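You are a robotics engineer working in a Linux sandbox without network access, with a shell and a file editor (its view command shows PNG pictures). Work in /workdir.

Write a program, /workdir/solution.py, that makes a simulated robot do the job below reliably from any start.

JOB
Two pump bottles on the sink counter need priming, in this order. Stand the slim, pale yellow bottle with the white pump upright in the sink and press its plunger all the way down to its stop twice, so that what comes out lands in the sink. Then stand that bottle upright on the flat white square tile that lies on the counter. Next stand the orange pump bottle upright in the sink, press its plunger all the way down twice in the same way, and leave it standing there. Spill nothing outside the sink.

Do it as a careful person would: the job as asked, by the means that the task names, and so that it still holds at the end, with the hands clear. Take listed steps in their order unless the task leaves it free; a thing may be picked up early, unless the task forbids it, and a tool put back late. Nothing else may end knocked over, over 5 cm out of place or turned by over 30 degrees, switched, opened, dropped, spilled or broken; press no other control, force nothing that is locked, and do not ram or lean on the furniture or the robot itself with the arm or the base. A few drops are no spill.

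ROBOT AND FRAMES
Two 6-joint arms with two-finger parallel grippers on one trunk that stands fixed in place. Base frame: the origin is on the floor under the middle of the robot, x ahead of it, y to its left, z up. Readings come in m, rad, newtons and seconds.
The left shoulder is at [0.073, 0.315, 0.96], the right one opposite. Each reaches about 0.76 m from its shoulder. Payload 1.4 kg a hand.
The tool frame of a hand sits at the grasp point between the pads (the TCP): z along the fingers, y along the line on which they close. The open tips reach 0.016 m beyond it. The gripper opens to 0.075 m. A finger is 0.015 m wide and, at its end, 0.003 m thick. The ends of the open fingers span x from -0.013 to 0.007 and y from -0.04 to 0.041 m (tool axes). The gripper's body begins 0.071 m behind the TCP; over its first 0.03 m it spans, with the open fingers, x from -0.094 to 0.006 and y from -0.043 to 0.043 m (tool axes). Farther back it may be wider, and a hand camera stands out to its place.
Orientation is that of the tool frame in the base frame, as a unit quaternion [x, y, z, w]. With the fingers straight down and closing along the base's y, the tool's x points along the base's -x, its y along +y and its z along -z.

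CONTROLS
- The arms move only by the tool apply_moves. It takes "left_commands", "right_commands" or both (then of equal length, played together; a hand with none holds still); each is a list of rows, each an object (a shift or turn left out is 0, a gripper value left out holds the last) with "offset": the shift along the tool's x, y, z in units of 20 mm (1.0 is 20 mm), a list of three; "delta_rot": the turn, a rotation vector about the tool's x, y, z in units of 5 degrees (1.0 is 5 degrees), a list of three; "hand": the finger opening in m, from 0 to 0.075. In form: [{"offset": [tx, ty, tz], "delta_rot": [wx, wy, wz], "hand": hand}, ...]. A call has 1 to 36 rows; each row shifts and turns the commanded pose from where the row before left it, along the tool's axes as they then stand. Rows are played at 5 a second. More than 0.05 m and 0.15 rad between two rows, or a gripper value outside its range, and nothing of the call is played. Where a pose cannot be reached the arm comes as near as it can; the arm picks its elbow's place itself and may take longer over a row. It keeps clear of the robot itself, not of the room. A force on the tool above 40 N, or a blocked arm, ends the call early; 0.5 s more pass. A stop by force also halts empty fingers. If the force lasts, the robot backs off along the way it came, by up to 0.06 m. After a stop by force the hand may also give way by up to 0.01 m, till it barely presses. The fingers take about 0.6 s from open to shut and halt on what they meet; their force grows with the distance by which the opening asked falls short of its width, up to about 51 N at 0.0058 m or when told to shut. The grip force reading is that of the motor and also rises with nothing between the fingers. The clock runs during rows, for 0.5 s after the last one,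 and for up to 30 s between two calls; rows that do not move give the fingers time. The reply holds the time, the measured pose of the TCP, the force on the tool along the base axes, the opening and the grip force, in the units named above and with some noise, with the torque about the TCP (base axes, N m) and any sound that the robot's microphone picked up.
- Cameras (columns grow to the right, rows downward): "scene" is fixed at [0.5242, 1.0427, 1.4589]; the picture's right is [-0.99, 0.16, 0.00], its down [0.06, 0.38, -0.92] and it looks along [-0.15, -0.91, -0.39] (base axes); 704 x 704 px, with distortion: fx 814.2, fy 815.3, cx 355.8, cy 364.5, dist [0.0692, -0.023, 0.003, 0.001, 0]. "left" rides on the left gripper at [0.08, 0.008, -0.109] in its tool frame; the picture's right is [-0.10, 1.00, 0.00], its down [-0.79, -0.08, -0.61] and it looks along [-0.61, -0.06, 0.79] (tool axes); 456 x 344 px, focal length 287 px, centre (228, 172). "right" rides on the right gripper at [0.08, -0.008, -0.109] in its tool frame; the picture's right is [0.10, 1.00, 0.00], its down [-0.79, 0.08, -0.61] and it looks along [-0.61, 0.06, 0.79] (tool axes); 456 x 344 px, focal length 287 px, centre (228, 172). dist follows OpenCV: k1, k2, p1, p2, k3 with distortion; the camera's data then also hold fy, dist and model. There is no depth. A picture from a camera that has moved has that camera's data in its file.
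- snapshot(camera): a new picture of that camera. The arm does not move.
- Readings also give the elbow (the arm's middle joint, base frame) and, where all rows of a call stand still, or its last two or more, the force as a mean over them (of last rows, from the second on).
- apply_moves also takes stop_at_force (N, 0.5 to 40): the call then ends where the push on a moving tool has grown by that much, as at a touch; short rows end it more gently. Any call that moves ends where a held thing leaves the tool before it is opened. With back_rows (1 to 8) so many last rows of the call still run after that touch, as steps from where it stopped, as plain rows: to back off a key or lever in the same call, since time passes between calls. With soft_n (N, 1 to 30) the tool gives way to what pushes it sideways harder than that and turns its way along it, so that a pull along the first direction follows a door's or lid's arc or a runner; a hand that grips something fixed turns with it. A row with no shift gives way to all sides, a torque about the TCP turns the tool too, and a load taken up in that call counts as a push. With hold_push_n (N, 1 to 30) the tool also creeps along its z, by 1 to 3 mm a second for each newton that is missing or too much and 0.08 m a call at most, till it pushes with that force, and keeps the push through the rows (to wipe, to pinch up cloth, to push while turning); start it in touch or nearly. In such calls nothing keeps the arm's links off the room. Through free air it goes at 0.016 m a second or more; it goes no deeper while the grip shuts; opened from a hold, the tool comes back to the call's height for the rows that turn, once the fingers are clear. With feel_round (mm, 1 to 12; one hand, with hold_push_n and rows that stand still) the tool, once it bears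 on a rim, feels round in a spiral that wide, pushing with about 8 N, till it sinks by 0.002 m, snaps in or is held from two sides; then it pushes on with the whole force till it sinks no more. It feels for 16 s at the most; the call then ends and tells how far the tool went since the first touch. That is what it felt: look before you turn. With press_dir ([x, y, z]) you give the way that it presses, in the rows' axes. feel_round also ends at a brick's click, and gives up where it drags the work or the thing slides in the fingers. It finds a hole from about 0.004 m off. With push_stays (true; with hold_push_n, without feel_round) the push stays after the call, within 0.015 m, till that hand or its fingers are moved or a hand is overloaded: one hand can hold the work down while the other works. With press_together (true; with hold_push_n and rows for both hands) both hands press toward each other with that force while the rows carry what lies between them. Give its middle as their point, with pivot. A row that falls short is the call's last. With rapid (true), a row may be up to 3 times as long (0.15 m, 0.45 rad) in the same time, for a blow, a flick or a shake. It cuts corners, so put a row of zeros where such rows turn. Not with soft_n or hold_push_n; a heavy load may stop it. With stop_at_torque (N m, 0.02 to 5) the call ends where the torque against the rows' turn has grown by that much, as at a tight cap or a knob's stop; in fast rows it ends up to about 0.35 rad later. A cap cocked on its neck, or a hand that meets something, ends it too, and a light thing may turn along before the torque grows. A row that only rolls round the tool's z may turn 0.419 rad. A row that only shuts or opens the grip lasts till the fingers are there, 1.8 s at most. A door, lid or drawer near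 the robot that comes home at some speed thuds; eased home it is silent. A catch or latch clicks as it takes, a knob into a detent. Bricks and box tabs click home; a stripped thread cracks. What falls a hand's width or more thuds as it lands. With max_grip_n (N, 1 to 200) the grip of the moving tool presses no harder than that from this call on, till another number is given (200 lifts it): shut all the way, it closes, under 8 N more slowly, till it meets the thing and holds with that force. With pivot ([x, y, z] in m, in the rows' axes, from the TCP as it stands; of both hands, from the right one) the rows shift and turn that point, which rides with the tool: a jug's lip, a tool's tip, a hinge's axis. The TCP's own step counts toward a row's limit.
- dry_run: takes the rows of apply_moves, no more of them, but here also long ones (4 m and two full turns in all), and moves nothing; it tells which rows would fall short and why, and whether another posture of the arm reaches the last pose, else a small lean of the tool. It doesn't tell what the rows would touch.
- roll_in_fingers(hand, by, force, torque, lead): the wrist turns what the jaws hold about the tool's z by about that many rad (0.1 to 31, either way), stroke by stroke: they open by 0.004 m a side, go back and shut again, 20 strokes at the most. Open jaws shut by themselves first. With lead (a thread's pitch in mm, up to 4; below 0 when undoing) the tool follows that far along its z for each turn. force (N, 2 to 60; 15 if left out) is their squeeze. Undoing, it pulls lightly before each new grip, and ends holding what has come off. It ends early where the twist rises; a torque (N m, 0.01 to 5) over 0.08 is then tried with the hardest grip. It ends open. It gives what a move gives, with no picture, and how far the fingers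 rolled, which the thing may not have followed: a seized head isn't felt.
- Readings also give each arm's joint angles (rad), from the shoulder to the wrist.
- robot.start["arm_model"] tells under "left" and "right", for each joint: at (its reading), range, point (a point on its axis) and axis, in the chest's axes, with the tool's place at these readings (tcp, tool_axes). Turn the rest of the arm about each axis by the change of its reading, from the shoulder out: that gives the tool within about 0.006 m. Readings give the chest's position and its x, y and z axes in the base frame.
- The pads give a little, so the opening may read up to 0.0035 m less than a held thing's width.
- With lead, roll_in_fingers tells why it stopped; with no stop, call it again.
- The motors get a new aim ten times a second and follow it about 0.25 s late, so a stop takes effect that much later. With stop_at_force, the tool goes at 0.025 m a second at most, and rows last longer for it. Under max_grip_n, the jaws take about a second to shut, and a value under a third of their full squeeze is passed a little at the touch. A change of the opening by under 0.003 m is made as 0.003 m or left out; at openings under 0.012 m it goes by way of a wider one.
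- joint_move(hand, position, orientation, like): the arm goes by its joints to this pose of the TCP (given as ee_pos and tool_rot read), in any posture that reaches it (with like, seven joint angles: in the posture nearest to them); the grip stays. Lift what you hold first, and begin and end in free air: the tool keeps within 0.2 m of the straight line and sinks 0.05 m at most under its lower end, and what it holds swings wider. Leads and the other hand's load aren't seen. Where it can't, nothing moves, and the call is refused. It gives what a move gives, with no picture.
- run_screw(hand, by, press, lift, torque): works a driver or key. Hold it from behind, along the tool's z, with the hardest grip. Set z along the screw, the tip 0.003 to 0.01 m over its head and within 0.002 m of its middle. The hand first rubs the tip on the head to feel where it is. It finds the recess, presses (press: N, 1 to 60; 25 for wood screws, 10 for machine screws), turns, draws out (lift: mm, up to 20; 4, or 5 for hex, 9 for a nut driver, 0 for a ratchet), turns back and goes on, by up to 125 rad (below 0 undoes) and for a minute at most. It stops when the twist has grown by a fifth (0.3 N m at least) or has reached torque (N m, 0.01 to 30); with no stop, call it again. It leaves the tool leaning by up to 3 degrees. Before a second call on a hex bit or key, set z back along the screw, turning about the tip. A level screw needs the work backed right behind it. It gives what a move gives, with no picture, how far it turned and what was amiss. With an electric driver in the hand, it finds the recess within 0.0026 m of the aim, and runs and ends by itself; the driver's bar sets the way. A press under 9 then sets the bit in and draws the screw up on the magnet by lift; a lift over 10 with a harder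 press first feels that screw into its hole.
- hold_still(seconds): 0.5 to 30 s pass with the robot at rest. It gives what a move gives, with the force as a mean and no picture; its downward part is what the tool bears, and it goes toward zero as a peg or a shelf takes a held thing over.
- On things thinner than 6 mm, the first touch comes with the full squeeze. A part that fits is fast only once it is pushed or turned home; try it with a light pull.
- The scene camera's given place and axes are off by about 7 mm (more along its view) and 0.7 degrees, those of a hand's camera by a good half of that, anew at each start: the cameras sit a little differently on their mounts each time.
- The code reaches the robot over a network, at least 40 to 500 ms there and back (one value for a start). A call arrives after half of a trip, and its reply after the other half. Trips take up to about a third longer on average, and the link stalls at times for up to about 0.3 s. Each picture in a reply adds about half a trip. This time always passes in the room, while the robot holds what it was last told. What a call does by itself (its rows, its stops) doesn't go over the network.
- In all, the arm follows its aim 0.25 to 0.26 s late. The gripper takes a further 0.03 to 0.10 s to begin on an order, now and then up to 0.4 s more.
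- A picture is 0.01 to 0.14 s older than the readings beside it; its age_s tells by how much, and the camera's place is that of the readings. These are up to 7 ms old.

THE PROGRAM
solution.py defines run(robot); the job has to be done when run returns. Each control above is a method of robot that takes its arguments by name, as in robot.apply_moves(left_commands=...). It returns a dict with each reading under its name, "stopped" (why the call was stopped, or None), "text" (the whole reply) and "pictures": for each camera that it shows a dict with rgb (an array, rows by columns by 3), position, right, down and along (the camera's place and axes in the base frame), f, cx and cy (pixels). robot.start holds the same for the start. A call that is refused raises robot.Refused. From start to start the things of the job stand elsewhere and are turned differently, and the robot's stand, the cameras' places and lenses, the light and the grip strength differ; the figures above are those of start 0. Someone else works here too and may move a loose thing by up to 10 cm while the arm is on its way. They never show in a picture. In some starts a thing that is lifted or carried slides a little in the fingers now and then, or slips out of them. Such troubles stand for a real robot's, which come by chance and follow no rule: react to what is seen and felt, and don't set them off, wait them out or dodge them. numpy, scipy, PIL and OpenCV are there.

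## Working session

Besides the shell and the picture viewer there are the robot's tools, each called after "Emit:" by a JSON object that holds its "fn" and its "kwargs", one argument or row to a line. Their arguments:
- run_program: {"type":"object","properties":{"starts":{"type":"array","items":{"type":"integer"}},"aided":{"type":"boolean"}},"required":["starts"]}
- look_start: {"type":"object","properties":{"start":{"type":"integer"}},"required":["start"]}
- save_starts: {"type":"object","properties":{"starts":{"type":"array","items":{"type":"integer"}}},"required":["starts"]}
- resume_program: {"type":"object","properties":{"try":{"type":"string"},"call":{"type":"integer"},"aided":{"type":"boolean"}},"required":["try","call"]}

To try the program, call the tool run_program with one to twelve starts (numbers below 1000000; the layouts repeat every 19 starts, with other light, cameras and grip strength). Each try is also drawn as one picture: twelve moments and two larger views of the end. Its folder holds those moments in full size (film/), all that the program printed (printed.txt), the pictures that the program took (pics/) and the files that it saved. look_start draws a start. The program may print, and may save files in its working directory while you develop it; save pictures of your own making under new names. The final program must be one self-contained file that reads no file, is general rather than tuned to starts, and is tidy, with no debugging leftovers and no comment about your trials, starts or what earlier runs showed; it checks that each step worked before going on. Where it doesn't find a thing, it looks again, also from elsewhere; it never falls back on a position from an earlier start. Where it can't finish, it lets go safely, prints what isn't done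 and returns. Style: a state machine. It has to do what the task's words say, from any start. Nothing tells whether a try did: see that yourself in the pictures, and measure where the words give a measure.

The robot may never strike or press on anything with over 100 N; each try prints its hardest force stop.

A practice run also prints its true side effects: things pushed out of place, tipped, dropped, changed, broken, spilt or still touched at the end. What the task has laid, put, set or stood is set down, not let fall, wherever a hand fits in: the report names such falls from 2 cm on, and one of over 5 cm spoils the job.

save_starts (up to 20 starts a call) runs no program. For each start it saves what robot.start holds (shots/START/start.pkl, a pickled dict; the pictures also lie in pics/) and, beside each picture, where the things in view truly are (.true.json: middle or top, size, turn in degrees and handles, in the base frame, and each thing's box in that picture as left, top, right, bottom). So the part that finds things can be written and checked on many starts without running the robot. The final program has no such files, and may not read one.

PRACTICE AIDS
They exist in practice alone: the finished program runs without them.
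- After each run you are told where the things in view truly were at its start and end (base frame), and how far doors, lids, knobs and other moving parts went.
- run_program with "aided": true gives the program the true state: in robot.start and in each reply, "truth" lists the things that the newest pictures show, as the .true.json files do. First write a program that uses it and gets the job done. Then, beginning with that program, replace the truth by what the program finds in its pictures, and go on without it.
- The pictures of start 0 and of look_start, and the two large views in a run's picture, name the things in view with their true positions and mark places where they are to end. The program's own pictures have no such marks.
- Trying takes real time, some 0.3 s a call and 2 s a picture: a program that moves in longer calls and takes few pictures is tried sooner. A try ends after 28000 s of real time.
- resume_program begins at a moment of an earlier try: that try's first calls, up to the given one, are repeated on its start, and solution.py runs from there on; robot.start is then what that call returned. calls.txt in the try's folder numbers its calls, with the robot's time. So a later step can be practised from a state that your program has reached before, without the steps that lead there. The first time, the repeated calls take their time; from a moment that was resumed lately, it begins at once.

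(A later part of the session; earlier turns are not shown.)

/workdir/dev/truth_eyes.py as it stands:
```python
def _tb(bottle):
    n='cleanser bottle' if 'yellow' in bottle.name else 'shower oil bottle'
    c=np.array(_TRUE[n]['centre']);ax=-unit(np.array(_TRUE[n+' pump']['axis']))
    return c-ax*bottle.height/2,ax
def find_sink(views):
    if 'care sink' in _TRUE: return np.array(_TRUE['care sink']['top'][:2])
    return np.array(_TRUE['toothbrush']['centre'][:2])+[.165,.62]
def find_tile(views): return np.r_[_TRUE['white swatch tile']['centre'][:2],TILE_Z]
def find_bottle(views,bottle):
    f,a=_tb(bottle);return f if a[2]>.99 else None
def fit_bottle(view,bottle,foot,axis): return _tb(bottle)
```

View /workdir/v/a.png

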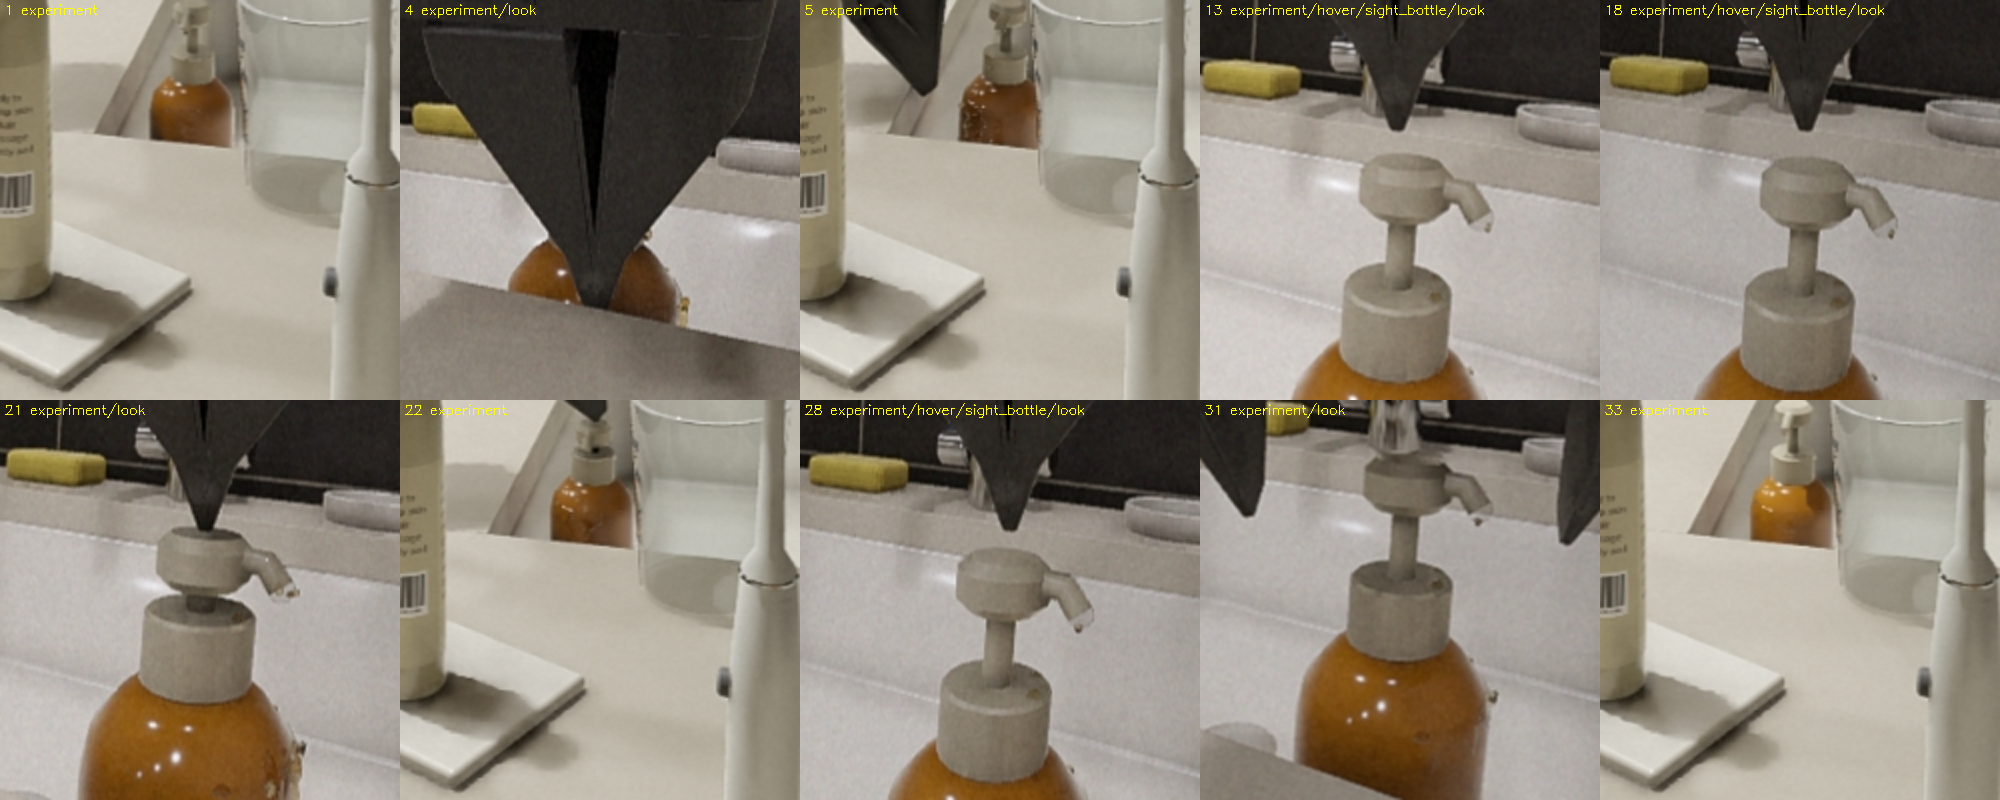

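```bash
cd /workdir && cat dev/mk.sh && dev/mk.sh dev && wc -l src/*.py solution.py && cat src/10_base.py src/20_view.py
```

```text
#!/bin/sh
# usage: mk.sh truth|dev|final
cd /workdir
case $1 in
truth) cat src/*.py dev/harness.py dev/truth_eyes.py > solution.py;;
dev) cat src/*.py dev/harness.py > solution.py;;
final) cat src/*.py | grep -v "#DEV" > solution.py;;
esac
python -c "import ast;ast.parse(open('solution.py').read())"
   100 src/10_base.py
   158 src/20_view.py
   228 src/22_bottles.py
    72 src/24_counter.py
   164 src/30_arm.py
    62 src/35_hand.py
   525 src/40_job.py
  1341 solution.py
  2650 total
"""Prime two pump bottles in the sink and stand the first one on the tile.

A state machine (Job) drives two soft arms (Arm). Everything is located with
the hand cameras (View), by fitting the things' shapes to the pictures.
Lengths are in m, angles in rad and forces in N, in the base frame.
"""
from copy import copy
from dataclasses import dataclass
from enum import Enum, auto
from functools import cached_property
from typing import Callable

import cv2
import numpy as np
from scipy.spatial.transform import Rotation

UP = np.array([0.0, 0.0, 1.0])
DEG = np.pi / 180

# Dimensions of the furniture.
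COUNTER_Z = 0.88
COUNTER_THICKNESS = 0.03
SINK_Z = 0.724
SINK_HALF = np.array([0.162, 0.225])    # the opening in the counter
LEDGE_WIDTH = 0.093                     # the counter in front of the opening
SINK_TO_WALL = 0.295
TILE_HALF = 0.05
TILE_Z = COUNTER_Z + 0.008

# Dimensions of a pump, from the top of its collar.
COLLAR_RADIUS = 0.0137
COLLAR_HEIGHT = 0.0176
STEM_RADIUS = 0.0038
HEAD_RADIUS = 0.0117
HEAD_HEIGHT = 0.032
STROKE = 0.013
GRIP_DEPTH = 0.006

# The hands.
OPEN = 0.075
FINGERTIP = np.array([0.005, 0.0, 0.016])   # lowest point of the tilted fingers
TIP_THICKNESS = 0.0042
FINGER = np.array([[0.005, 0.0, 0.016], [0.005, 0.003, 0.016], [-0.008, 0.0, 0.016],
                   [-0.005, 0.026, -0.055], [-0.005, 0.004, -0.06], [-0.07, 0.004, -0.06]])
PALM = np.array([[x, y, -0.055] for x in (-0.002, -0.09) for y in (-0.12, 0.12)])
JOINT_STIFFNESS = np.array([80.0, 80.0, 80.0, 10.0, 10.0, 10.0])    # N m / rad
ELBOW_STRAIGHTEST = 0.55

FAINT_EDGE = 0.02   # contrast at which an edge counts by half


class Trouble(Exception):
    """A step did not work."""


@dataclass(eq=False)
class Bottle:
    name: str
    radius: float
    height: float               # from the foot to the top of the collar
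    weight: float
    colour: Callable            # how much a pixel's tints look like it, from 0 to 1
    foot: np.ndarray = None     # where it was last seen standing
    strokes: int = 0            # full strokes pumped so far

    @property
    def grip_height(self):
        return self.height - GRIP_DEPTH


# ---------------------------------------------------------------- geometry

def unit(v):
    return v / np.linalg.norm(v, axis=-1, keepdims=True)


def turn(vector):
    return Rotation.from_rotvec(vector).as_matrix()


def turn_vector(matrix):
    return Rotation.from_matrix(matrix).as_rotvec()


def ahead(heading):
    return np.array([np.cos(heading), np.sin(heading), 0.0])


def hand_axes(heading, tilt):
    """Tool axes with the fingers tilted from straight down toward a heading."""
    return turn(heading * UP) @ turn([0.0, np.pi - tilt, 0.0])


def is_sunk(foot):
    return foot[2] < COUNTER_Z - 0.08


def flat_distance(a, b):
    return np.hypot(a[0] - b[0], a[1] - b[1])

# ---------------------------------------------------------------- pictures

class View:
    """A hand camera's picture, with the readings that go with it."""

    def __init__(self, picture, pos, rot, opening):
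        self.rgb = picture["rgb"].astype(np.float32)
        self.focal = picture["f"]
        self.centre = np.array([picture["cx"], picture["cy"]]) - 0.5
        self.read_pos, self.read_rot, self.opening = pos, rot, opening
        self.seat = rot.T @ (np.array(picture["position"]) - pos)
        self.seat_axes = rot.T @ turn(turn_vector(np.c_[picture["right"], picture["down"], picture["along"]]))
        self.correct(np.eye(3), np.zeros(3), np.zeros(3))

    def correct(self, skew, offset, mount):
        """Place the camera, given the errors of the tool's readings and of the camera's mount."""
        self.tcp, self.tool = self.read_pos + offset, self.read_rot @ skew
        self.position = self.tcp + self.tool @ (self.seat + mount)
        self.axes = self.tool @ self.seat_axes
        self.free = np.ones(self.rgb.shape[:2], np.float32)     # not hidden by the hand
        hand = [self.tcp + part @ self.tool.T for part in (*fingers(FINGER, self.opening), PALM)]
        self.free = cv2.erode(self.past(hand).free, np.ones((5, 5)), borderValue=0.0)
        return self

    def into(self, sink):
        """This view without the part where the ledge hides the inside of the sink."""
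        view = copy(self)
        rim = np.array([sink[0] - SINK_HALF[0], 0.0, COUNTER_Z - 0.003]) - self.position
        rays = self.rays(np.dstack(np.indices(self.free.shape)[::-1])) @ self.tool.T
        view.free = self.free * (rays[..., 2] * rim[0] > rays[..., 0] * rim[2])
        return view

    def past(self, outlines):
        """This view without the parts that things with these outlines hide."""
        view = copy(self)
        view.free = self.free.copy()
        for points in outlines:
            if np.min((points - self.position) @ self.axes[:, 2]) > 0.0:
                cv2.fillConvexPoly(view.free, cv2.convexHull(self.project(points).round().astype(np.int32)), 0.0)
        return view

    def project(self, points):
        local = (points - self.position) @ self.axes
        return self.centre + self.focal * local[..., :2] / np.maximum(local[..., 2:], 0.005)

    def shows(self, point):
        return sample(self.free, self.project(point[None]))[0] > 0.5

    def rays(self, pixels):
        """Directions of pixels in the tool's axes."""
        flat = (pixels - self.centre) / self.focal
        return unit(np.concatenate([flat, np.ones_like(flat[..., :1])], axis=-1)) @ self.seat_axes.T

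    @cached_property
    def tints(self):
        """Redness and yellowness of each pixel, relative to the picture's whites."""
        logs = np.log(blur(self.rgb, 1.0) + 12)
        tints = logs[..., :2] - logs[..., 1:]
        palest = logs.min(axis=2) * (logs.max(axis=2) < np.log(248 + 12))
        return np.moveaxis(tints - np.median(tints[palest >= np.percentile(palest, 80)], axis=0), 2, 0)

    @cached_property
    def shades(self):
        """Brightness and two colour differences, in which edges are sought."""
        return blur(self.rgb, 0.7) @ np.float32([[0.3, 1.2, 0.8], [0.5, -1.2, 0.8], [0.2, 0.0, -1.6]])

    @cached_property
    def grain(self):
        """Each pixel's edge as a vector at twice its angle, of a length from 0 to 1."""
        down, right = np.gradient(self.shades, axis=(0, 1)) / (self.shades[..., :1] + 40)
        doubled = np.dstack([(down ** 2 - right ** 2).sum(axis=2), (-2 * down * right).sum(axis=2)])
        contrast = np.sqrt((down ** 2 + right ** 2).sum(axis=2)) + 1e-6
        return doubled * (self.free / (contrast * (contrast + FAINT_EDGE)))[..., None]

    def trace(self, points, tangents):
        pixels = self.project(points)
        return pixels, unit(self.project(points + 1e-4 * tangents) - pixels)

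    def edge_match(self, points, tangents):
        """How well the picture's edges follow an outline, point by point."""
        pixels, along = self.trace(points, tangents)
        grain, (u, v) = sample(self.grain, pixels), np.moveaxis(along, -1, 0)
        return grain[..., 0] * (u * u - v * v) + grain[..., 1] * 2 * u * v

    def edge_profiles(self, points, tangents, offsets):
        """The normals of an outline in the picture, and the contrast across it at some offsets."""
        pixels, along = self.trace(points, tangents)
        normals = along[..., ::-1] * [1, -1]
        grid = pixels[..., None, :] + offsets[:, None] * normals[..., None, :]
        before, after = (np.mean([sample(self.shades, grid + (side * normals + slide * along)[..., None, :])
                                  for slide in (-1.5, 0.0, 1.5)], axis=0) for side in (-0.7, 0.7))
        level = (before + after)[..., 0].mean(axis=-1, keepdims=True) / 2 + 40
        return normals, np.linalg.norm(after - before, axis=-1) / level * (sample(self.free, grid) > 0.99)

    @cached_property
    def lines(self):
        """Straight edges: the normals of their planes through the camera, and their lengths."""
        grey = 255 * (self.rgb.mean(axis=2) / 255) ** 0.6
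        found = cv2.createLineSegmentDetector().detect(grey.astype(np.uint8))[0]
        ends = np.zeros((1, 2, 2)) if found is None else found.reshape(-1, 2, 2)
        lengths = np.linalg.norm(ends[:, 0] - ends[:, 1], axis=1)
        clear = sample(cv2.erode(self.free, np.ones((13, 13))), ends.mean(axis=1)) > 0.5
        keep = clear & (lengths > 18)
        rays = self.rays(ends[keep])
        return unit(np.cross(rays[:, 0], rays[:, 1])), lengths[keep]


def fingers(points, opening):
    """Points of one finger, repeated for both, in the tool's axes."""
    return np.array([(points + [0.0, opening / 2, 0.0]) * [1, side, 1] for side in (-1, 1)])


def sample(image, pixels):
    """An image's values at pixels in an array of any shape; 0 outside it."""
    grid = pixels.reshape(len(pixels), -1, 2).astype(np.float32)
    return cv2.remap(image, grid, None, cv2.INTER_LINEAR).reshape(pixels.shape[:-1] + image.shape[2:])


def blur(image, sigma):
    return cv2.GaussianBlur(image, (0, 0), sigma)


def measure_mount(views):
    """The camera's offset on the hand, from the dark fingertips in front of the bright counter."""
    view = views[0]
    brightest = np.max([each.rgb.mean(axis=2) for each in views], axis=0)
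    window = np.stack(np.meshgrid(np.arange(-36, 36, 0.25), np.arange(-30, 50, 0.25)), axis=-1)
    normal, target = np.zeros((3, 3)), np.zeros(3)
    for tip in fingers(FINGERTIP + [0.0, TIP_THICKNESS / 2, 0.0], view.opening):
        pixels = view.project(view.tcp + view.tool @ tip) + window
        patch = sample(brightest, pixels)
        dark = patch < (np.percentile(patch, 5) + np.percentile(patch, 75)) / 2
        _, labels, stats, _ = cv2.connectedComponentsWithStats(dark.astype(np.uint8))
        finger = pixels[labels == 1 + np.argmax(stats[1:, cv2.CC_STAT_AREA])]
        end = finger[:, 1].min()
        ray = view.rays(np.array([finger[finger[:, 1] < end + 1.5, 0].mean(), end]))
        across = np.eye(3) - np.outer(ray, ray)
        normal += across
        target += across @ (tip - view.seat)
    mount = np.linalg.solve(normal, target)
    return mount if np.linalg.norm(mount) < 0.03 else None


def measure_skew(views, skew, spreads=(8, 6, 4, 3, 2, 1.5, 1, 1, 0.7, 0.7, 0.5, 0.5)):
    """The tool's true axes in the read ones: those that make the room's edges square."""
    normals = np.vstack([view.lines[0] for view in views])
    trust = np.concatenate([np.minimum(view.lines[1], 150) ** 1.5 for view in views])
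    room = np.concatenate([np.repeat(view.read_rot[None], len(view.lines[1]), axis=0) for view in views])
    for spread in spreads:
        turned = normals @ skew.T
        errors = np.einsum("nij,nj->ni", room, turned)
        nearest = np.arange(len(errors)), np.abs(errors).argmin(axis=1)
        slopes = np.cross(turned, room[nearest])
        weighted = slopes.T * trust / (1 + (errors[nearest] / (spread * DEG)) ** 2) ** 2
        skew = turn(-np.linalg.solve(weighted @ slopes + 100 * np.eye(3), weighted @ errors[nearest])) @ skew
    return skew
```

```bash
cd /workdir && cat src/22_bottles.py src/24_counter.py
```

```text
# ----------------------------------------------------------------- bottles

LAST = []  #DEV
NEAR, SKYLINE = "near", "skyline"
STEM_SHAPE = [(0.014, STEM_RADIUS, 0.006, STEM_RADIUS)], []
HEAD_SHAPE = ([(0.0312, 0.009, 0.0288, 0.0112), (0.0272, HEAD_RADIUS, 0.0228, HEAD_RADIUS)],
              [(HEAD_HEIGHT, 0.0089, SKYLINE), (0.0218, HEAD_RADIUS, NEAR)])


@dataclass
class Sighting:
    foot: np.ndarray
    axis: np.ndarray
    edges: float    # how well the outline fits, from 0 to 1
    hue: float      # how well the colour fits, from 0 to 1
    extent: int     # points of the outline in view

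    def is_likely(self):
        return self.edges > 0.38 and self.edges + 0.45 * self.hue > 0.58

    def is_sure(self):
        return self.edges > 0.52 and self.hue > 0.6 and self.extent > (85 if is_sunk(self.foot) else 150)


def ramp(value, low, high):
    return np.clip((value - low) / (high - low), 0.0, 1.0)


def pale_yellow(red, yellow):
    return ramp(np.minimum(yellow - 1.5 * red, yellow + 2 * red), 0.025, 0.085) * ramp(yellow, 0.6, 0.45)


def orange(red, yellow):
    return ramp(red, 0.08, 0.2) * ramp(yellow, 0.2, 0.5)


def best_on_grid(score, centre, spans, steps, rounds=3):
    """The best-scoring point about a centre and its score, on ever finer grids."""
    spans, steps = np.array(spans, float), np.array(steps, float)
    for _ in range(rounds):
        ticks = [np.arange(-count, count + 1) for count in np.round(spans / steps)]
        grid = centre + np.stack(np.meshgrid(*ticks), axis=-1).reshape(-1, len(steps)) * steps
        scores = np.concatenate([score(part) for part in np.array_split(grid, 1 + len(grid) // 2000)])
        nearness = -1e-4 * np.linalg.norm((grid - centre) / steps, axis=1)
        centre, spans, steps = grid[np.argmax(scores + nearness)], steps * (spans > 0), steps / 3
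    return centre, scores.max()


def colour_match(view, bottle, axis=UP, length=None):
    """A score for places of the foot: the bottle's colour inside its outline, and not around it."""
    colour = np.dstack([bottle.colour(*view.tints) * view.free, view.free]).astype(np.float32)
    top, radius = bottle.height, bottle.radius
    rows = np.linspace(top - 0.032, top - (length or top - 0.008), 7)
    patches = [(0.6, [(side * radius, 0.0, row) for side in (-0.88, -0.55, 0.55, 0.88) for row in rows]),
               (0.4, [(side, COLLAR_RADIUS, top - COLLAR_HEIGHT - down)
                      for side in (-0.007, 0.0, 0.007) for down in (0.002, 0.006)]),
               (-0.35, [(side * radius, 0.0, row) for side in (1.12, 1.4) for row in rows]),
               (-0.35, [(side * radius, 0.0, row) for side in (-1.12, -1.4) for row in rows]),
               (-0.5, [(side, COLLAR_RADIUS, top - COLLAR_HEIGHT + up)
                       for side in (-0.007, 0.0, 0.007) for up in (0.002, 0.008)]),
               (-0.15, [(side * radius, radius, -0.006) for side in (-0.5, 0.0, 0.5)])]

    def score(feet):
        side = unit(np.cross(feet - view.position, axis))
        frames = np.stack([side, np.cross(side, axis), np.broadcast_to(axis, side.shape)], axis=1)
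        total = 0.0
        for weight, patch in patches:
            coloured, seen = sample(colour, view.project(feet[:, None] + np.array(patch) @ frames)).mean(axis=1).T
            total = total + weight * coloured / np.maximum(seen, 0.3)
        return total
    return score


def body_shape(bottle):
    """Walls, each from a height and radius to another, and rims, each a height, radius and side."""
    full, foot = bottle.radius, -bottle.height
    return ([(-0.002, COLLAR_RADIUS, -0.017, COLLAR_RADIUS), (-0.023, 0.001 + 0.71 * full, -0.029, 0.92 * full),
             (-0.031, 0.94 * full, -0.041, full), (-0.043, full, foot + 0.006, full + 0.0002)],
            [(0.0, COLLAR_RADIUS - 0.001, SKYLINE), (-COLLAR_HEIGHT, COLLAR_RADIUS, NEAR),
             (foot + 0.001, 0.92 * full, NEAR)])


def outline(shape, top, axis, eye):
    """Points and tangents of the edges that a round shape shows to an eye."""
    walls, rims = shape
    side = unit(np.cross(top - eye, axis))
    frame = np.array([np.cross(side, axis), side, axis])
    distance, _, eye_height = frame @ (eye - top)
    points, tangents = [], []
    for high, high_radius, low, low_radius in walls:
        slope = (high_radius - low_radius) / (high - low)
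        for height in np.arange(high, low - 1e-6, -0.002):
            radius = low_radius + slope * (height - low)
            cos = np.clip((radius - slope * (height - eye_height)) / distance, -1.0, 1.0)
            for sin in np.sqrt(1 - cos ** 2) * np.array([-1, 1]):
                points.append([radius * cos, radius * sin, height])
                tangents.append([slope * cos, slope * sin, 1.0])
    for height, radius, shown in rims:
        middle = np.pi if shown == SKYLINE and eye_height > height else 0.0
        for angle in middle + np.arcsin(np.linspace(-0.85, 0.85, 14)):
            points.append([radius * np.cos(angle), radius * np.sin(angle), height])
            tangents.append([-np.sin(angle), np.cos(angle), 0.0])
    return top + np.array(points) @ frame, np.array(tangents) @ frame


def bottle_outline(bottle, top, axis, eye, headless):
    shapes = [body_shape(bottle)] if headless else [body_shape(bottle), STEM_SHAPE, HEAD_SHAPE]
    return map(np.vstack, zip(*(outline(shape, top, axis, eye) for shape in shapes)))


def hull(bottle, foot):
    """Points that enclose a standing bottle."""
    ring = foot + np.array([ahead(angle) for angle in np.arange(12) * 30 * DEG]) * (bottle.radius + 0.003)
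    return np.vstack([ring, ring + (bottle.height + HEAD_HEIGHT) * UP])


def nearest_edges(view, points, tangents, reach):
    """For each point of an outline: its normal, the offset of the likeliest edge and a weight."""
    offsets = np.arange(-3 * reach - 1, 3 * reach + 1.1, 0.25)
    normals, contrast = view.edge_profiles(points, tangents, offsets)
    middle = contrast[:, 1:-1]
    peaks = (middle > contrast[:, :-2]) & (middle >= contrast[:, 2:]) & (contrast[:, :-2] * contrast[:, 2:] > 0)
    strength = middle / (middle + FAINT_EDGE)
    weights = peaks * strength / (1 + (offsets[1:-1] / reach) ** 2)
    best = np.argmax(weights * np.sqrt(middle), axis=1)
    return normals, offsets[1:-1][best], weights[np.arange(len(best)), best]


def fit_outline(view, bottle, foot, axis, sway, headless):
    """Snap a bottle's outline to the picture's edges. Gives foot, axis and how well each point fits."""
    top, lean = foot + bottle.height * axis, np.zeros(3)
    prior = np.diag(np.r_[np.full(3, 0.02), np.full(3, sway)] ** -2.0)
    for reach in (2, 2, 1.5, 1, 1, 1):
        points, tangents = bottle_outline(bottle, top, turn(lean) @ axis, view.position, headless)
        normals, offsets, weights = nearest_edges(view, points, tangents, reach)
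        pixels = view.project(points)
        slopes = np.einsum("nij,nj->ni", view.project(points[:, None] + 1e-5 * np.eye(3)) - pixels[:, None], normals)
        slopes = np.hstack([slopes, np.cross(points - top, slopes)]) / 1e-5
        weighted = slopes.T * weights ** 2
        step = np.linalg.solve(weighted @ slopes + prior, weighted @ offsets - prior[:, 3:] @ lean)
        top, lean = top + step[:3], lean + step[3:]
    axis = turn(lean) @ axis
    return top - bottle.height * axis, axis, weights[sample(view.free, pixels) > 0.5]


def best_fit(view, bottle, foot, axis, sway, headless):
    """The best of the fits begun a little nearer to the camera, and leaning to and fro."""
    neck_height = bottle.height - COLLAR_HEIGHT
    sight = foot + neck_height * axis - view.position
    nods = np.outer([0, -1, 1] if sway > DEG else [0], sway * unit(np.cross(sight, axis)))
    fits = [fit_outline(view, bottle, view.position + scale * sight - neck_height * start, start,
                        min(sway, DEG), headless)
            for scale in (1.0, 0.97, 0.94) for start in turn(nods) @ axis]
    return max(fits, key=lambda fit: fit[2].sum() / (len(fit[2]) + 10))


def search_outline(view, bottle, foot, axis, sway, headless, prior):
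    """Slide a bottle's outline over the picture near a place. Gives the best score, foot and axis."""
    top = foot + bottle.height * axis
    sight = top - view.position
    side = unit(np.cross(sight, axis))
    pixel = np.linalg.norm(sight) / view.focal
    shifts = np.array([sight, pixel * side, pixel * unit(np.cross(side, sight))])
    points, tangents = bottle_outline(bottle, top, axis, view.position, headless)
    seen = sample(view.free, view.project(points)) > 0.5
    points, tangents = points[seen], tangents[seen]
    leaning = np.outer((points - top) @ axis, side)
    if len(points) < 40:
        return -np.inf, foot, axis

    def score(moves):
        shift = moves[:, :3] @ shifts
        edges = view.edge_match(points + shift[:, None] + moves[:, 3:, None] * leaning, tangents)
        return edges.mean(axis=1) + prior(foot + shift)

    move, best = best_on_grid(score, np.zeros(4), [0.21, 12, 12, 3 * sway], [0.035, 2, 2, 2 * DEG], rounds=2)
    axis = unit(axis + move[3] * side)
    return best, top + move[:3] @ shifts - bottle.height * axis, axis


def locate_bottle(view, bottle, expected, axis=UP, within=0.018, sway=0.3 * DEG, headless=False):
    """A sighting of a bottle whose foot is expected about there, or None."""
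    colour = colour_match(view, bottle, axis, 0.045 if is_sunk(expected) else 0.09)
    coloured, _ = best_on_grid(colour, expected, [within, within, min(within, 0.03)], [0.006] * 3, rounds=1)
    sight = unit(expected + bottle.height * axis - view.position)

    def prior(feet):
        return 0.2 * colour(feet) - 0.03 * ((feet - expected) @ sight / within) ** 2

    best, foot, axis = max((search_outline(view, bottle, start, axis, sway, headless, prior)
                            for start in (expected, coloured)), key=lambda found: found[0])
    if best < 0.2:
        return None
    foot, axis, edges = best_fit(view, bottle, foot, axis, sway, headless)
    hue = colour_match(view, bottle, axis, 0.045)(foot[None])[0]
    if len(edges) > 70 and not view.shows(foot + (bottle.height - COLLAR_HEIGHT - 0.014) * axis):
        hue = max(hue, 0.3)     # the coloured body is out of sight
    LAST[:] = foot, axis, edges.mean(), hue, len(edges)  #DEV
    seen = Sighting(foot, axis, edges.mean(), hue, len(edges))
    return seen if seen.is_likely() else None


def find_bottle(views, bottle, sink):
    """The best sighting of a bottle that stands anywhere on the counter or in the sink, or None."""
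    front = sink[0] - SINK_HALF[0] - LEDGE_WIDTH
    spots = np.dstack(np.meshgrid(front + np.arange(0.0, 0.42, 0.014), np.arange(-0.75, 0.75, 0.007), COUNTER_Z))
    inside = np.all(np.abs(spots[..., :2] - sink) < SINK_HALF - 0.015, axis=-1)
    searches = [(view, spots[~inside], None) for view in views]
    searches += [(view.into(sink), spots[inside] + (SINK_Z - COUNTER_Z) * UP, 0.045) for view in views]
    sightings = []
    for view, feet, length in searches:
        scores = colour_match(view, bottle, UP, length)(feet)
        for _ in range(2):
            foot = feet[np.argmax(scores)]
            seen = locate_bottle(view, bottle, foot) if scores.max() > 0.3 else None
            if seen and seen.is_sure() and abs(seen.foot[2] - foot[2]) < 0.025:
                sightings.append(seen)
            scores[np.linalg.norm(feet - foot, axis=1) < 0.06] = 0.0
    return max(sightings, key=lambda seen: seen.edges * seen.hue * seen.extent, default=None)


def plunger_travel(view, bottle, seen):
    """How far the pump's head is pushed down."""
    points, tangents = outline(HEAD_SHAPE, seen.foot + bottle.height * seen.axis, seen.axis, view.position)
    travels = np.arange(-0.001, STROKE + 0.0015, 0.0001)
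    return travels[np.argmax(view.edge_match(points - travels[:, None, None] * seen.axis, tangents).mean(axis=1))]


# ------------------------------------------------------------ sink and tile

def find_counter(views):
    """The x of the sink's middle and the counter's z, from where the pale counter ends. Or None."""
    front, under = -SINK_HALF[0] - LEDGE_WIDTH, -COUNTER_THICKNESS
    pairs = np.array([pair for y in np.linspace(-0.3, 0.3, 25) for gap in (0.002, 0.006)
                      for pair in ([(front, y, under + gap), (front, y, under - gap)],
                                   [(SINK_TO_WALL - 3 * gap, y, 0.0), (SINK_TO_WALL, y, gap)])])

    def score(places):
        found = seen = 0.0
        for view in views:
            pixels = view.project(pairs + places[:, None, None])
            light, free = sample(view.shades, pixels)[..., 0] + 12, sample(view.free, pixels).min(axis=2)
            found = found + (free * (light[..., 0] - light[..., 1]) / light.sum(axis=2)).mean(axis=1)
            seen = seen + free.mean(axis=1)
        return found / (seen + 0.1)

    guess = np.array([0.7, views[0].position[1], COUNTER_Z])
    (x, _, z), contrast = best_on_grid(score, guess, [0.18, 0.0, 0.03], [0.004] * 3, rounds=2)
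    return (x, z) if contrast > 0.2 else None


def find_sink(views, x):
    """The middle of the sink, from its rim, or None."""
    deep, wide = SINK_HALF
    ends = [(along * deep, side * wide, z, 1, 0, 0) for side in (-1, 1)
            for z in (0.0, -COUNTER_THICKNESS) for along in np.linspace(-1, 1, 24)]
    sides = [(side * deep, along * wide, z, 0, 1, 0)
             for side, z in ((-1, 0.0), (1, 0.0), (1, -COUNTER_THICKNESS)) for along in np.linspace(-1, 1, 24)]
    points, tangents = np.hsplit(np.array(ends + sides), 2)
    places = np.dstack(np.meshgrid(x + np.arange(-0.012, 0.013, 0.004), np.arange(-0.36, 0.36, 0.003), COUNTER_Z))
    scores = np.mean([view.edge_match(points + places[:, :, None], tangents).mean(axis=2).max(axis=1)
                      for view in views], axis=0)
    scores = blur(scores, 3.0).ravel()
    return np.array([x, places[np.argmax(scores), 0, 1]]) if scores.max() > 0.04 else None


def tile_in_view(view, sink):
    """The score and middle of the likeliest plain square that is whiter than the counter on all sides."""
    step = 0.003
    corner = np.array([sink[0] - SINK_HALF[0] - LEDGE_WIDTH, -0.8, TILE_Z - 0.003])
    ground = corner + step * np.dstack(np.meshgrid(np.arange(130), np.arange(533), 0))
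    pixels = view.project(ground)
    slopes = np.dstack(np.gradient(blur(sample(np.log(view.rgb[..., 2] + 12), pixels), 1.0))[::-1])
    slopes /= np.linalg.norm(slopes, axis=-1, keepdims=True) + 0.008
    slopes[cv2.erode(sample(view.free, pixels), np.ones((5, 5))) < 0.5] = 0.0
    slopes[np.all(np.abs(ground[..., :2] - sink) < SINK_HALF, axis=-1)] = 0.0

    def score(poses):
        angles = poses[:, 2:] + np.arange(4) * np.pi / 2
        outward = np.stack([np.cos(angles), np.sin(angles)], axis=-1)[:, :, None]
        square = TILE_HALF * (outward + outward[..., ::-1] * [-1, 1] * np.linspace(-0.85, 0.85, 7)[:, None])
        border, inside = (sample(slopes, (poses[:, None, None, :2] + size * square - corner[:2]) / step)
                          for size in (1.0, 0.6))
        sides = np.sort(-(border * outward).sum(axis=-1).mean(axis=2))
        return sides @ [0.25, 0.35, 0.25, 0.15] - np.linalg.norm(inside, axis=-1).mean(axis=(1, 2)) / 2

    middle = np.array([corner[0] + 0.19, view.position[1], 0.0])
    pose, best = best_on_grid(score, middle, [0.16, 0.45, 45 * DEG], [0.005, 0.005, 9 * DEG])
    return best, np.r_[pose[:2], TILE_Z]


def find_tile(views, sink, last):
    """The middle of the tile's top, or None. Where it was last seen, fainter signs of it will do."""
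    def merit(found):
        return found[0] + 0.15 * (last is not None and flat_distance(found[1], last) < 0.03)

    best = max((tile_in_view(view, sink) for view in views), key=merit)
    return best[1] if merit(best) > 0.45 else None
```

```bash
cd /workdir && cat src/30_arm.py src/35_hand.py
```

```text
# -------------------------------------------------------------------- arms

class Chain:
    """Kinematics of one arm."""

    def __init__(self, model, chest):
        used = np.linalg.norm(model["axis"], axis=1) > 0.5
        self.rest = np.array(model["at"])[used]
        self.axes = unit(np.array(model["axis"])[used])
        self.points = np.array(model["point"])[used] + chest
        self.limits = np.array(model["range"])[used] + [0.05, -0.05]
        self.limits[2, 0] = ELBOW_STRAIGHTEST
        self.tcp = np.array(model["tcp"]) + chest
        self.tool = turn(turn_vector(np.array(model["tool_axes"]).T))

    def forward(self, joints):
        """Position, axes and Jacobian of the tool."""
        rot, shift, axes, points = np.eye(3), np.zeros(3), [], []
        turns = turn(self.axes * (joints - self.rest)[:, None])
        for axis, point, step in zip(self.axes, self.points, turns):
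            axes.append(rot @ axis)
            points.append(rot @ point + shift)
            shift = shift + rot @ (point - step @ point)
            rot = rot @ step
        pos = rot @ self.tcp + shift
        jacobian = np.hstack([np.cross(axes, pos - np.array(points)), axes]).T
        return pos, rot @ self.tool, jacobian

    def inverse(self, pos, rot):
        """Joint angles nearest to a pose, and whether they reach it."""
        joints, weights = self.rest.copy(), np.array([1.0, 1.0, 1.0, 0.3, 0.3, 0.3])
        for _ in range(30):
            now, axes, jacobian = self.forward(joints)
            error = weights * np.r_[pos - now, turn_vector(rot @ axes.T)]
            slopes = weights * jacobian.T
            for _ in range(2):
                step = np.linalg.solve(slopes @ slopes.T + 1e-5 * np.eye(6), slopes @ error)
                slopes[np.clip(joints + step, *self.limits.T) == joints] = 0.0
            if np.abs(step).max() < 1e-4:
                break
            joints = np.clip(joints + step * min(1.0, 0.5 / np.abs(step).max()), *self.limits.T)
        return joints, np.linalg.norm(error) < 2e-4


class Arm:
    """One arm, with its sag under load and its crooked readings taken out."""

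    def __init__(self, robot, side):
        self.robot, self.side = robot, side
        self.reading = robot.start
        self.chain = Chain(robot.start["arm_model"][side], np.array(robot.start["chest position"]))
        self.base = self.chain.points[0] * [1, 1, 0]
        self.outward = np.sign(self.base[1])
        self.skew = np.eye(3)           # true tool axes, in the read ones
        self.offset = np.zeros(3)       # true position, from the read one
        self.sent = self.read_pose()    # the pose that the rows have led to
        self.aim = self.read_pose()     # the read pose that is wanted
        self.load = 0.0                 # upward force that the hand is to exert
        self.trim = np.zeros(6)         # joint offsets against friction

    def read_pose(self):
        return (np.array(self.reading[self.side + "_ee_pos"]),
                Rotation.from_quat(self.reading[self.side + "_tool_rot"]).as_matrix())

    @property
    def pos(self):
        return self.read_pose()[0] + self.offset

    @property
    def rot(self):
        return self.read_pose()[1] @ self.skew

    @property
    def opening(self):
        return self.reading[self.side + "_gripper_width"]

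    @property
    def heading(self):
        return np.arctan2(-self.rot[0, 1], self.rot[1, 1])

    def bearing(self, point):
        return np.arctan2(point[1] - self.base[1], point[0] - self.base[0])

    def as_read(self, pos, rot):
        return pos - self.offset, rot @ self.skew.T

    def reaches(self, pos, rot):
        return self.chain.inverse(*self.as_read(pos, rot))[1]

    def command(self, pos, rot, load, trim):
        """The pose to ask for so that the soft joints end at a read pose."""
        joints = self.chain.inverse(pos, rot)[0]
        give = self.chain.forward(joints)[2][2] * load / JOINT_STIFFNESS
        return self.chain.forward(joints + give + trim)[:2]

    def play(self, poses, openings=(), **options):
        """Send one row for each commanded pose."""
        rows = []
        for (last_pos, last_rot), (pos, rot) in zip([self.sent] + poses, poses):
            rows.append({"offset": (last_rot.T @ (pos - last_pos) / 0.02).tolist(),
                         "delta_rot": (turn_vector(last_rot.T @ rot) / (5 * DEG)).tolist()})
        for row, opening in zip(rows, openings):
            row["hand"] = float(opening)
        for first in range(0, len(rows), 36):
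            try:
                self.reading = self.robot.apply_moves(**{self.side + "_commands": rows[first:first + 36]}, **options)
            except self.robot.Refused as refusal:
                raise Trouble(f"a move of the {self.side} arm was refused: {refusal}") from refusal
            self.sent = poses[:first + 36][-1]
            if self.reading["stopped"]:
                self.forget_commands()
                raise Trouble(f"the {self.side} arm was stopped: {self.reading['stopped']}")

    def forget_commands(self):
        self.sent = self.aim = self.read_pose()
        self.load, self.trim = 0.0, np.zeros(6)

    def move(self, *waypoints, load=None, speed=0.16, keep_trim=False):
        """Go through (position, axes) waypoints, easing in and out."""
        load = self.load if load is None else load
        trim = self.trim if keep_trim else np.zeros(6)
        path = [self.aim] + [self.as_read(*pose) for pose in waypoints]
        legs = [(b[0] - a[0], turn_vector(a[1].T @ b[1])) for a, b in zip(path, path[1:])]
        times = np.cumsum([0.0] + [max(np.linalg.norm(shift) / speed, np.linalg.norm(spin) / 0.5, 1e-3)
                                   for shift, spin in legs])
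        count = int(np.ceil(5 * max(times[-1], abs(load - self.load) / 10)))
        pace = np.r_[0.5, np.ones(count - 1), 0.5] if count > 1 else np.ones(1)
        poses = []
        for part in np.cumsum(pace) / pace.sum():
            along = np.interp(part * times[-1], times, np.arange(len(path)))
            leg = min(int(along), len(legs) - 1)
            poses.append(self.command(path[leg][0] + (along - leg) * legs[leg][0],
                                      path[leg][1] @ turn((along - leg) * legs[leg][1]),
                                      self.load + part * (load - self.load),
                                      self.trim + part * (trim - self.trim)))
        self.aim, self.load, self.trim = path[-1], load, trim
        self.play(poses)

    def miss(self):
        """Shift and turn from the read pose to the wanted one."""
        pos, rot = self.read_pose()
        return np.r_[self.aim[0] - pos, turn_vector(self.aim[1] @ rot.T)]

    def add_trim(self, miss):
        jacobian = self.chain.forward(self.chain.inverse(*self.aim)[0])[2]
        self.trim = np.clip(self.trim + np.linalg.solve(jacobian, miss), -0.06, 0.06)

    def settle(self, within=0.0015):
        """Work off the error that friction has left."""
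        for _ in range(4):
            miss = self.miss()
            if np.linalg.norm(miss[:3]) < within and np.linalg.norm(miss[3:]) < DEG:
                return
            before = self.trim
            self.add_trim(0.7 * miss)
            self.play([self.command(*self.aim, self.load, trim) for trim in np.linspace(before, self.trim, 4)[1:]])
        if np.linalg.norm(self.miss()[:3]) > 0.008:
            raise Trouble(f"the {self.side} hand does not get to its place")

    def grip(self, *openings):
        """Stand still and take the fingers through these openings."""
        self.play([self.sent] * len(openings), openings)


class Hand(Arm):
    """An arm with its camera and its standard moves."""

    def __init__(self, robot, side):
        super().__init__(robot, side)
        self.mount = np.zeros(3)    # the camera's true place on the hand, from the given one
        self.lookout_offset = self.offset

    def look(self):
        picture = self.robot.snapshot(camera=self.side)["pictures"][self.side]
        return View(picture, *self.read_pose(), self.opening).correct(self.skew, self.offset, self.mount)

    def rise(self):
        """Back away from the counter, then come up over it."""
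        bearing = self.bearing(self.pos)
        if self.pos[2] < COUNTER_Z + 0.15:
            self.move((self.base + 0.19 * ahead(bearing) + (self.pos[2] + 0.04) * UP, hand_axes(bearing, 0.0)),
                      self.lookout(bearing))

    def lookout(self, bearing, swing=0.0):
        """A pose in front of the counter from which the camera overlooks it."""
        return self.base + 0.2 * ahead(bearing) + (COUNTER_Z + 0.22) * UP, hand_axes(bearing + swing, 30 * DEG)

    def retire(self, *waypoints, load=None):
        """Come back to the lookout through these waypoints."""
        self.move(*waypoints, self.lookout(self.bearing(waypoints[-1][0])), load=load, speed=0.13)
        self.offset = self.lookout_offset

    def park(self, bearing=0.0, swing=0.0):
        self.move(*[self.lookout(angle, swing) for angle in np.linspace(self.bearing(self.pos), bearing, 4)])

    def look_toward(self, heading, swing=0.0):
        """A view from the lookout; a swing moves the camera aside."""
        self.park(heading - swing, swing)
        return self.look()

    def sweep(self, attempt):
        """Views of the counter from the outside inward, from other places at each attempt."""
        swing = (0, 25, -25)[attempt % 3] * DEG
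        return [self.look_toward(self.outward * angle * DEG + swing / 3, swing) for angle in (32, 11, -10, -31)]

    def calibrate(self, views):
        """Learn the errors of the readings from a sweep, and correct it. Gives the x of the sink's middle."""
        mount = measure_mount(views)
        if mount is None:
            raise Trouble(f"the {self.side} camera does not make out the fingertips")
        skew = measure_skew([view.correct(self.skew, self.offset, mount) for view in views], self.skew)
        counter = find_counter([view.correct(skew, self.offset, mount) for view in views])
        if counter is None:
            raise Trouble(f"the {self.side} camera does not make out the counter")
        self.skew, self.offset, self.mount = skew, self.offset + (COUNTER_Z - counter[1]) * UP, mount
        self.lookout_offset = self.offset
        for view in views:
            view.correct(self.skew, self.offset, self.mount)
        return counter[0]

    def release(self):
        """Open slowly at first, so that a leaning bottle rights itself gently."""
        width = self.opening
        self.grip(*np.minimum(width + np.array([0.001, 0.004, 0.008, 0.012, 0.018, 0.026]), OPEN), OPEN, OPEN)
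```

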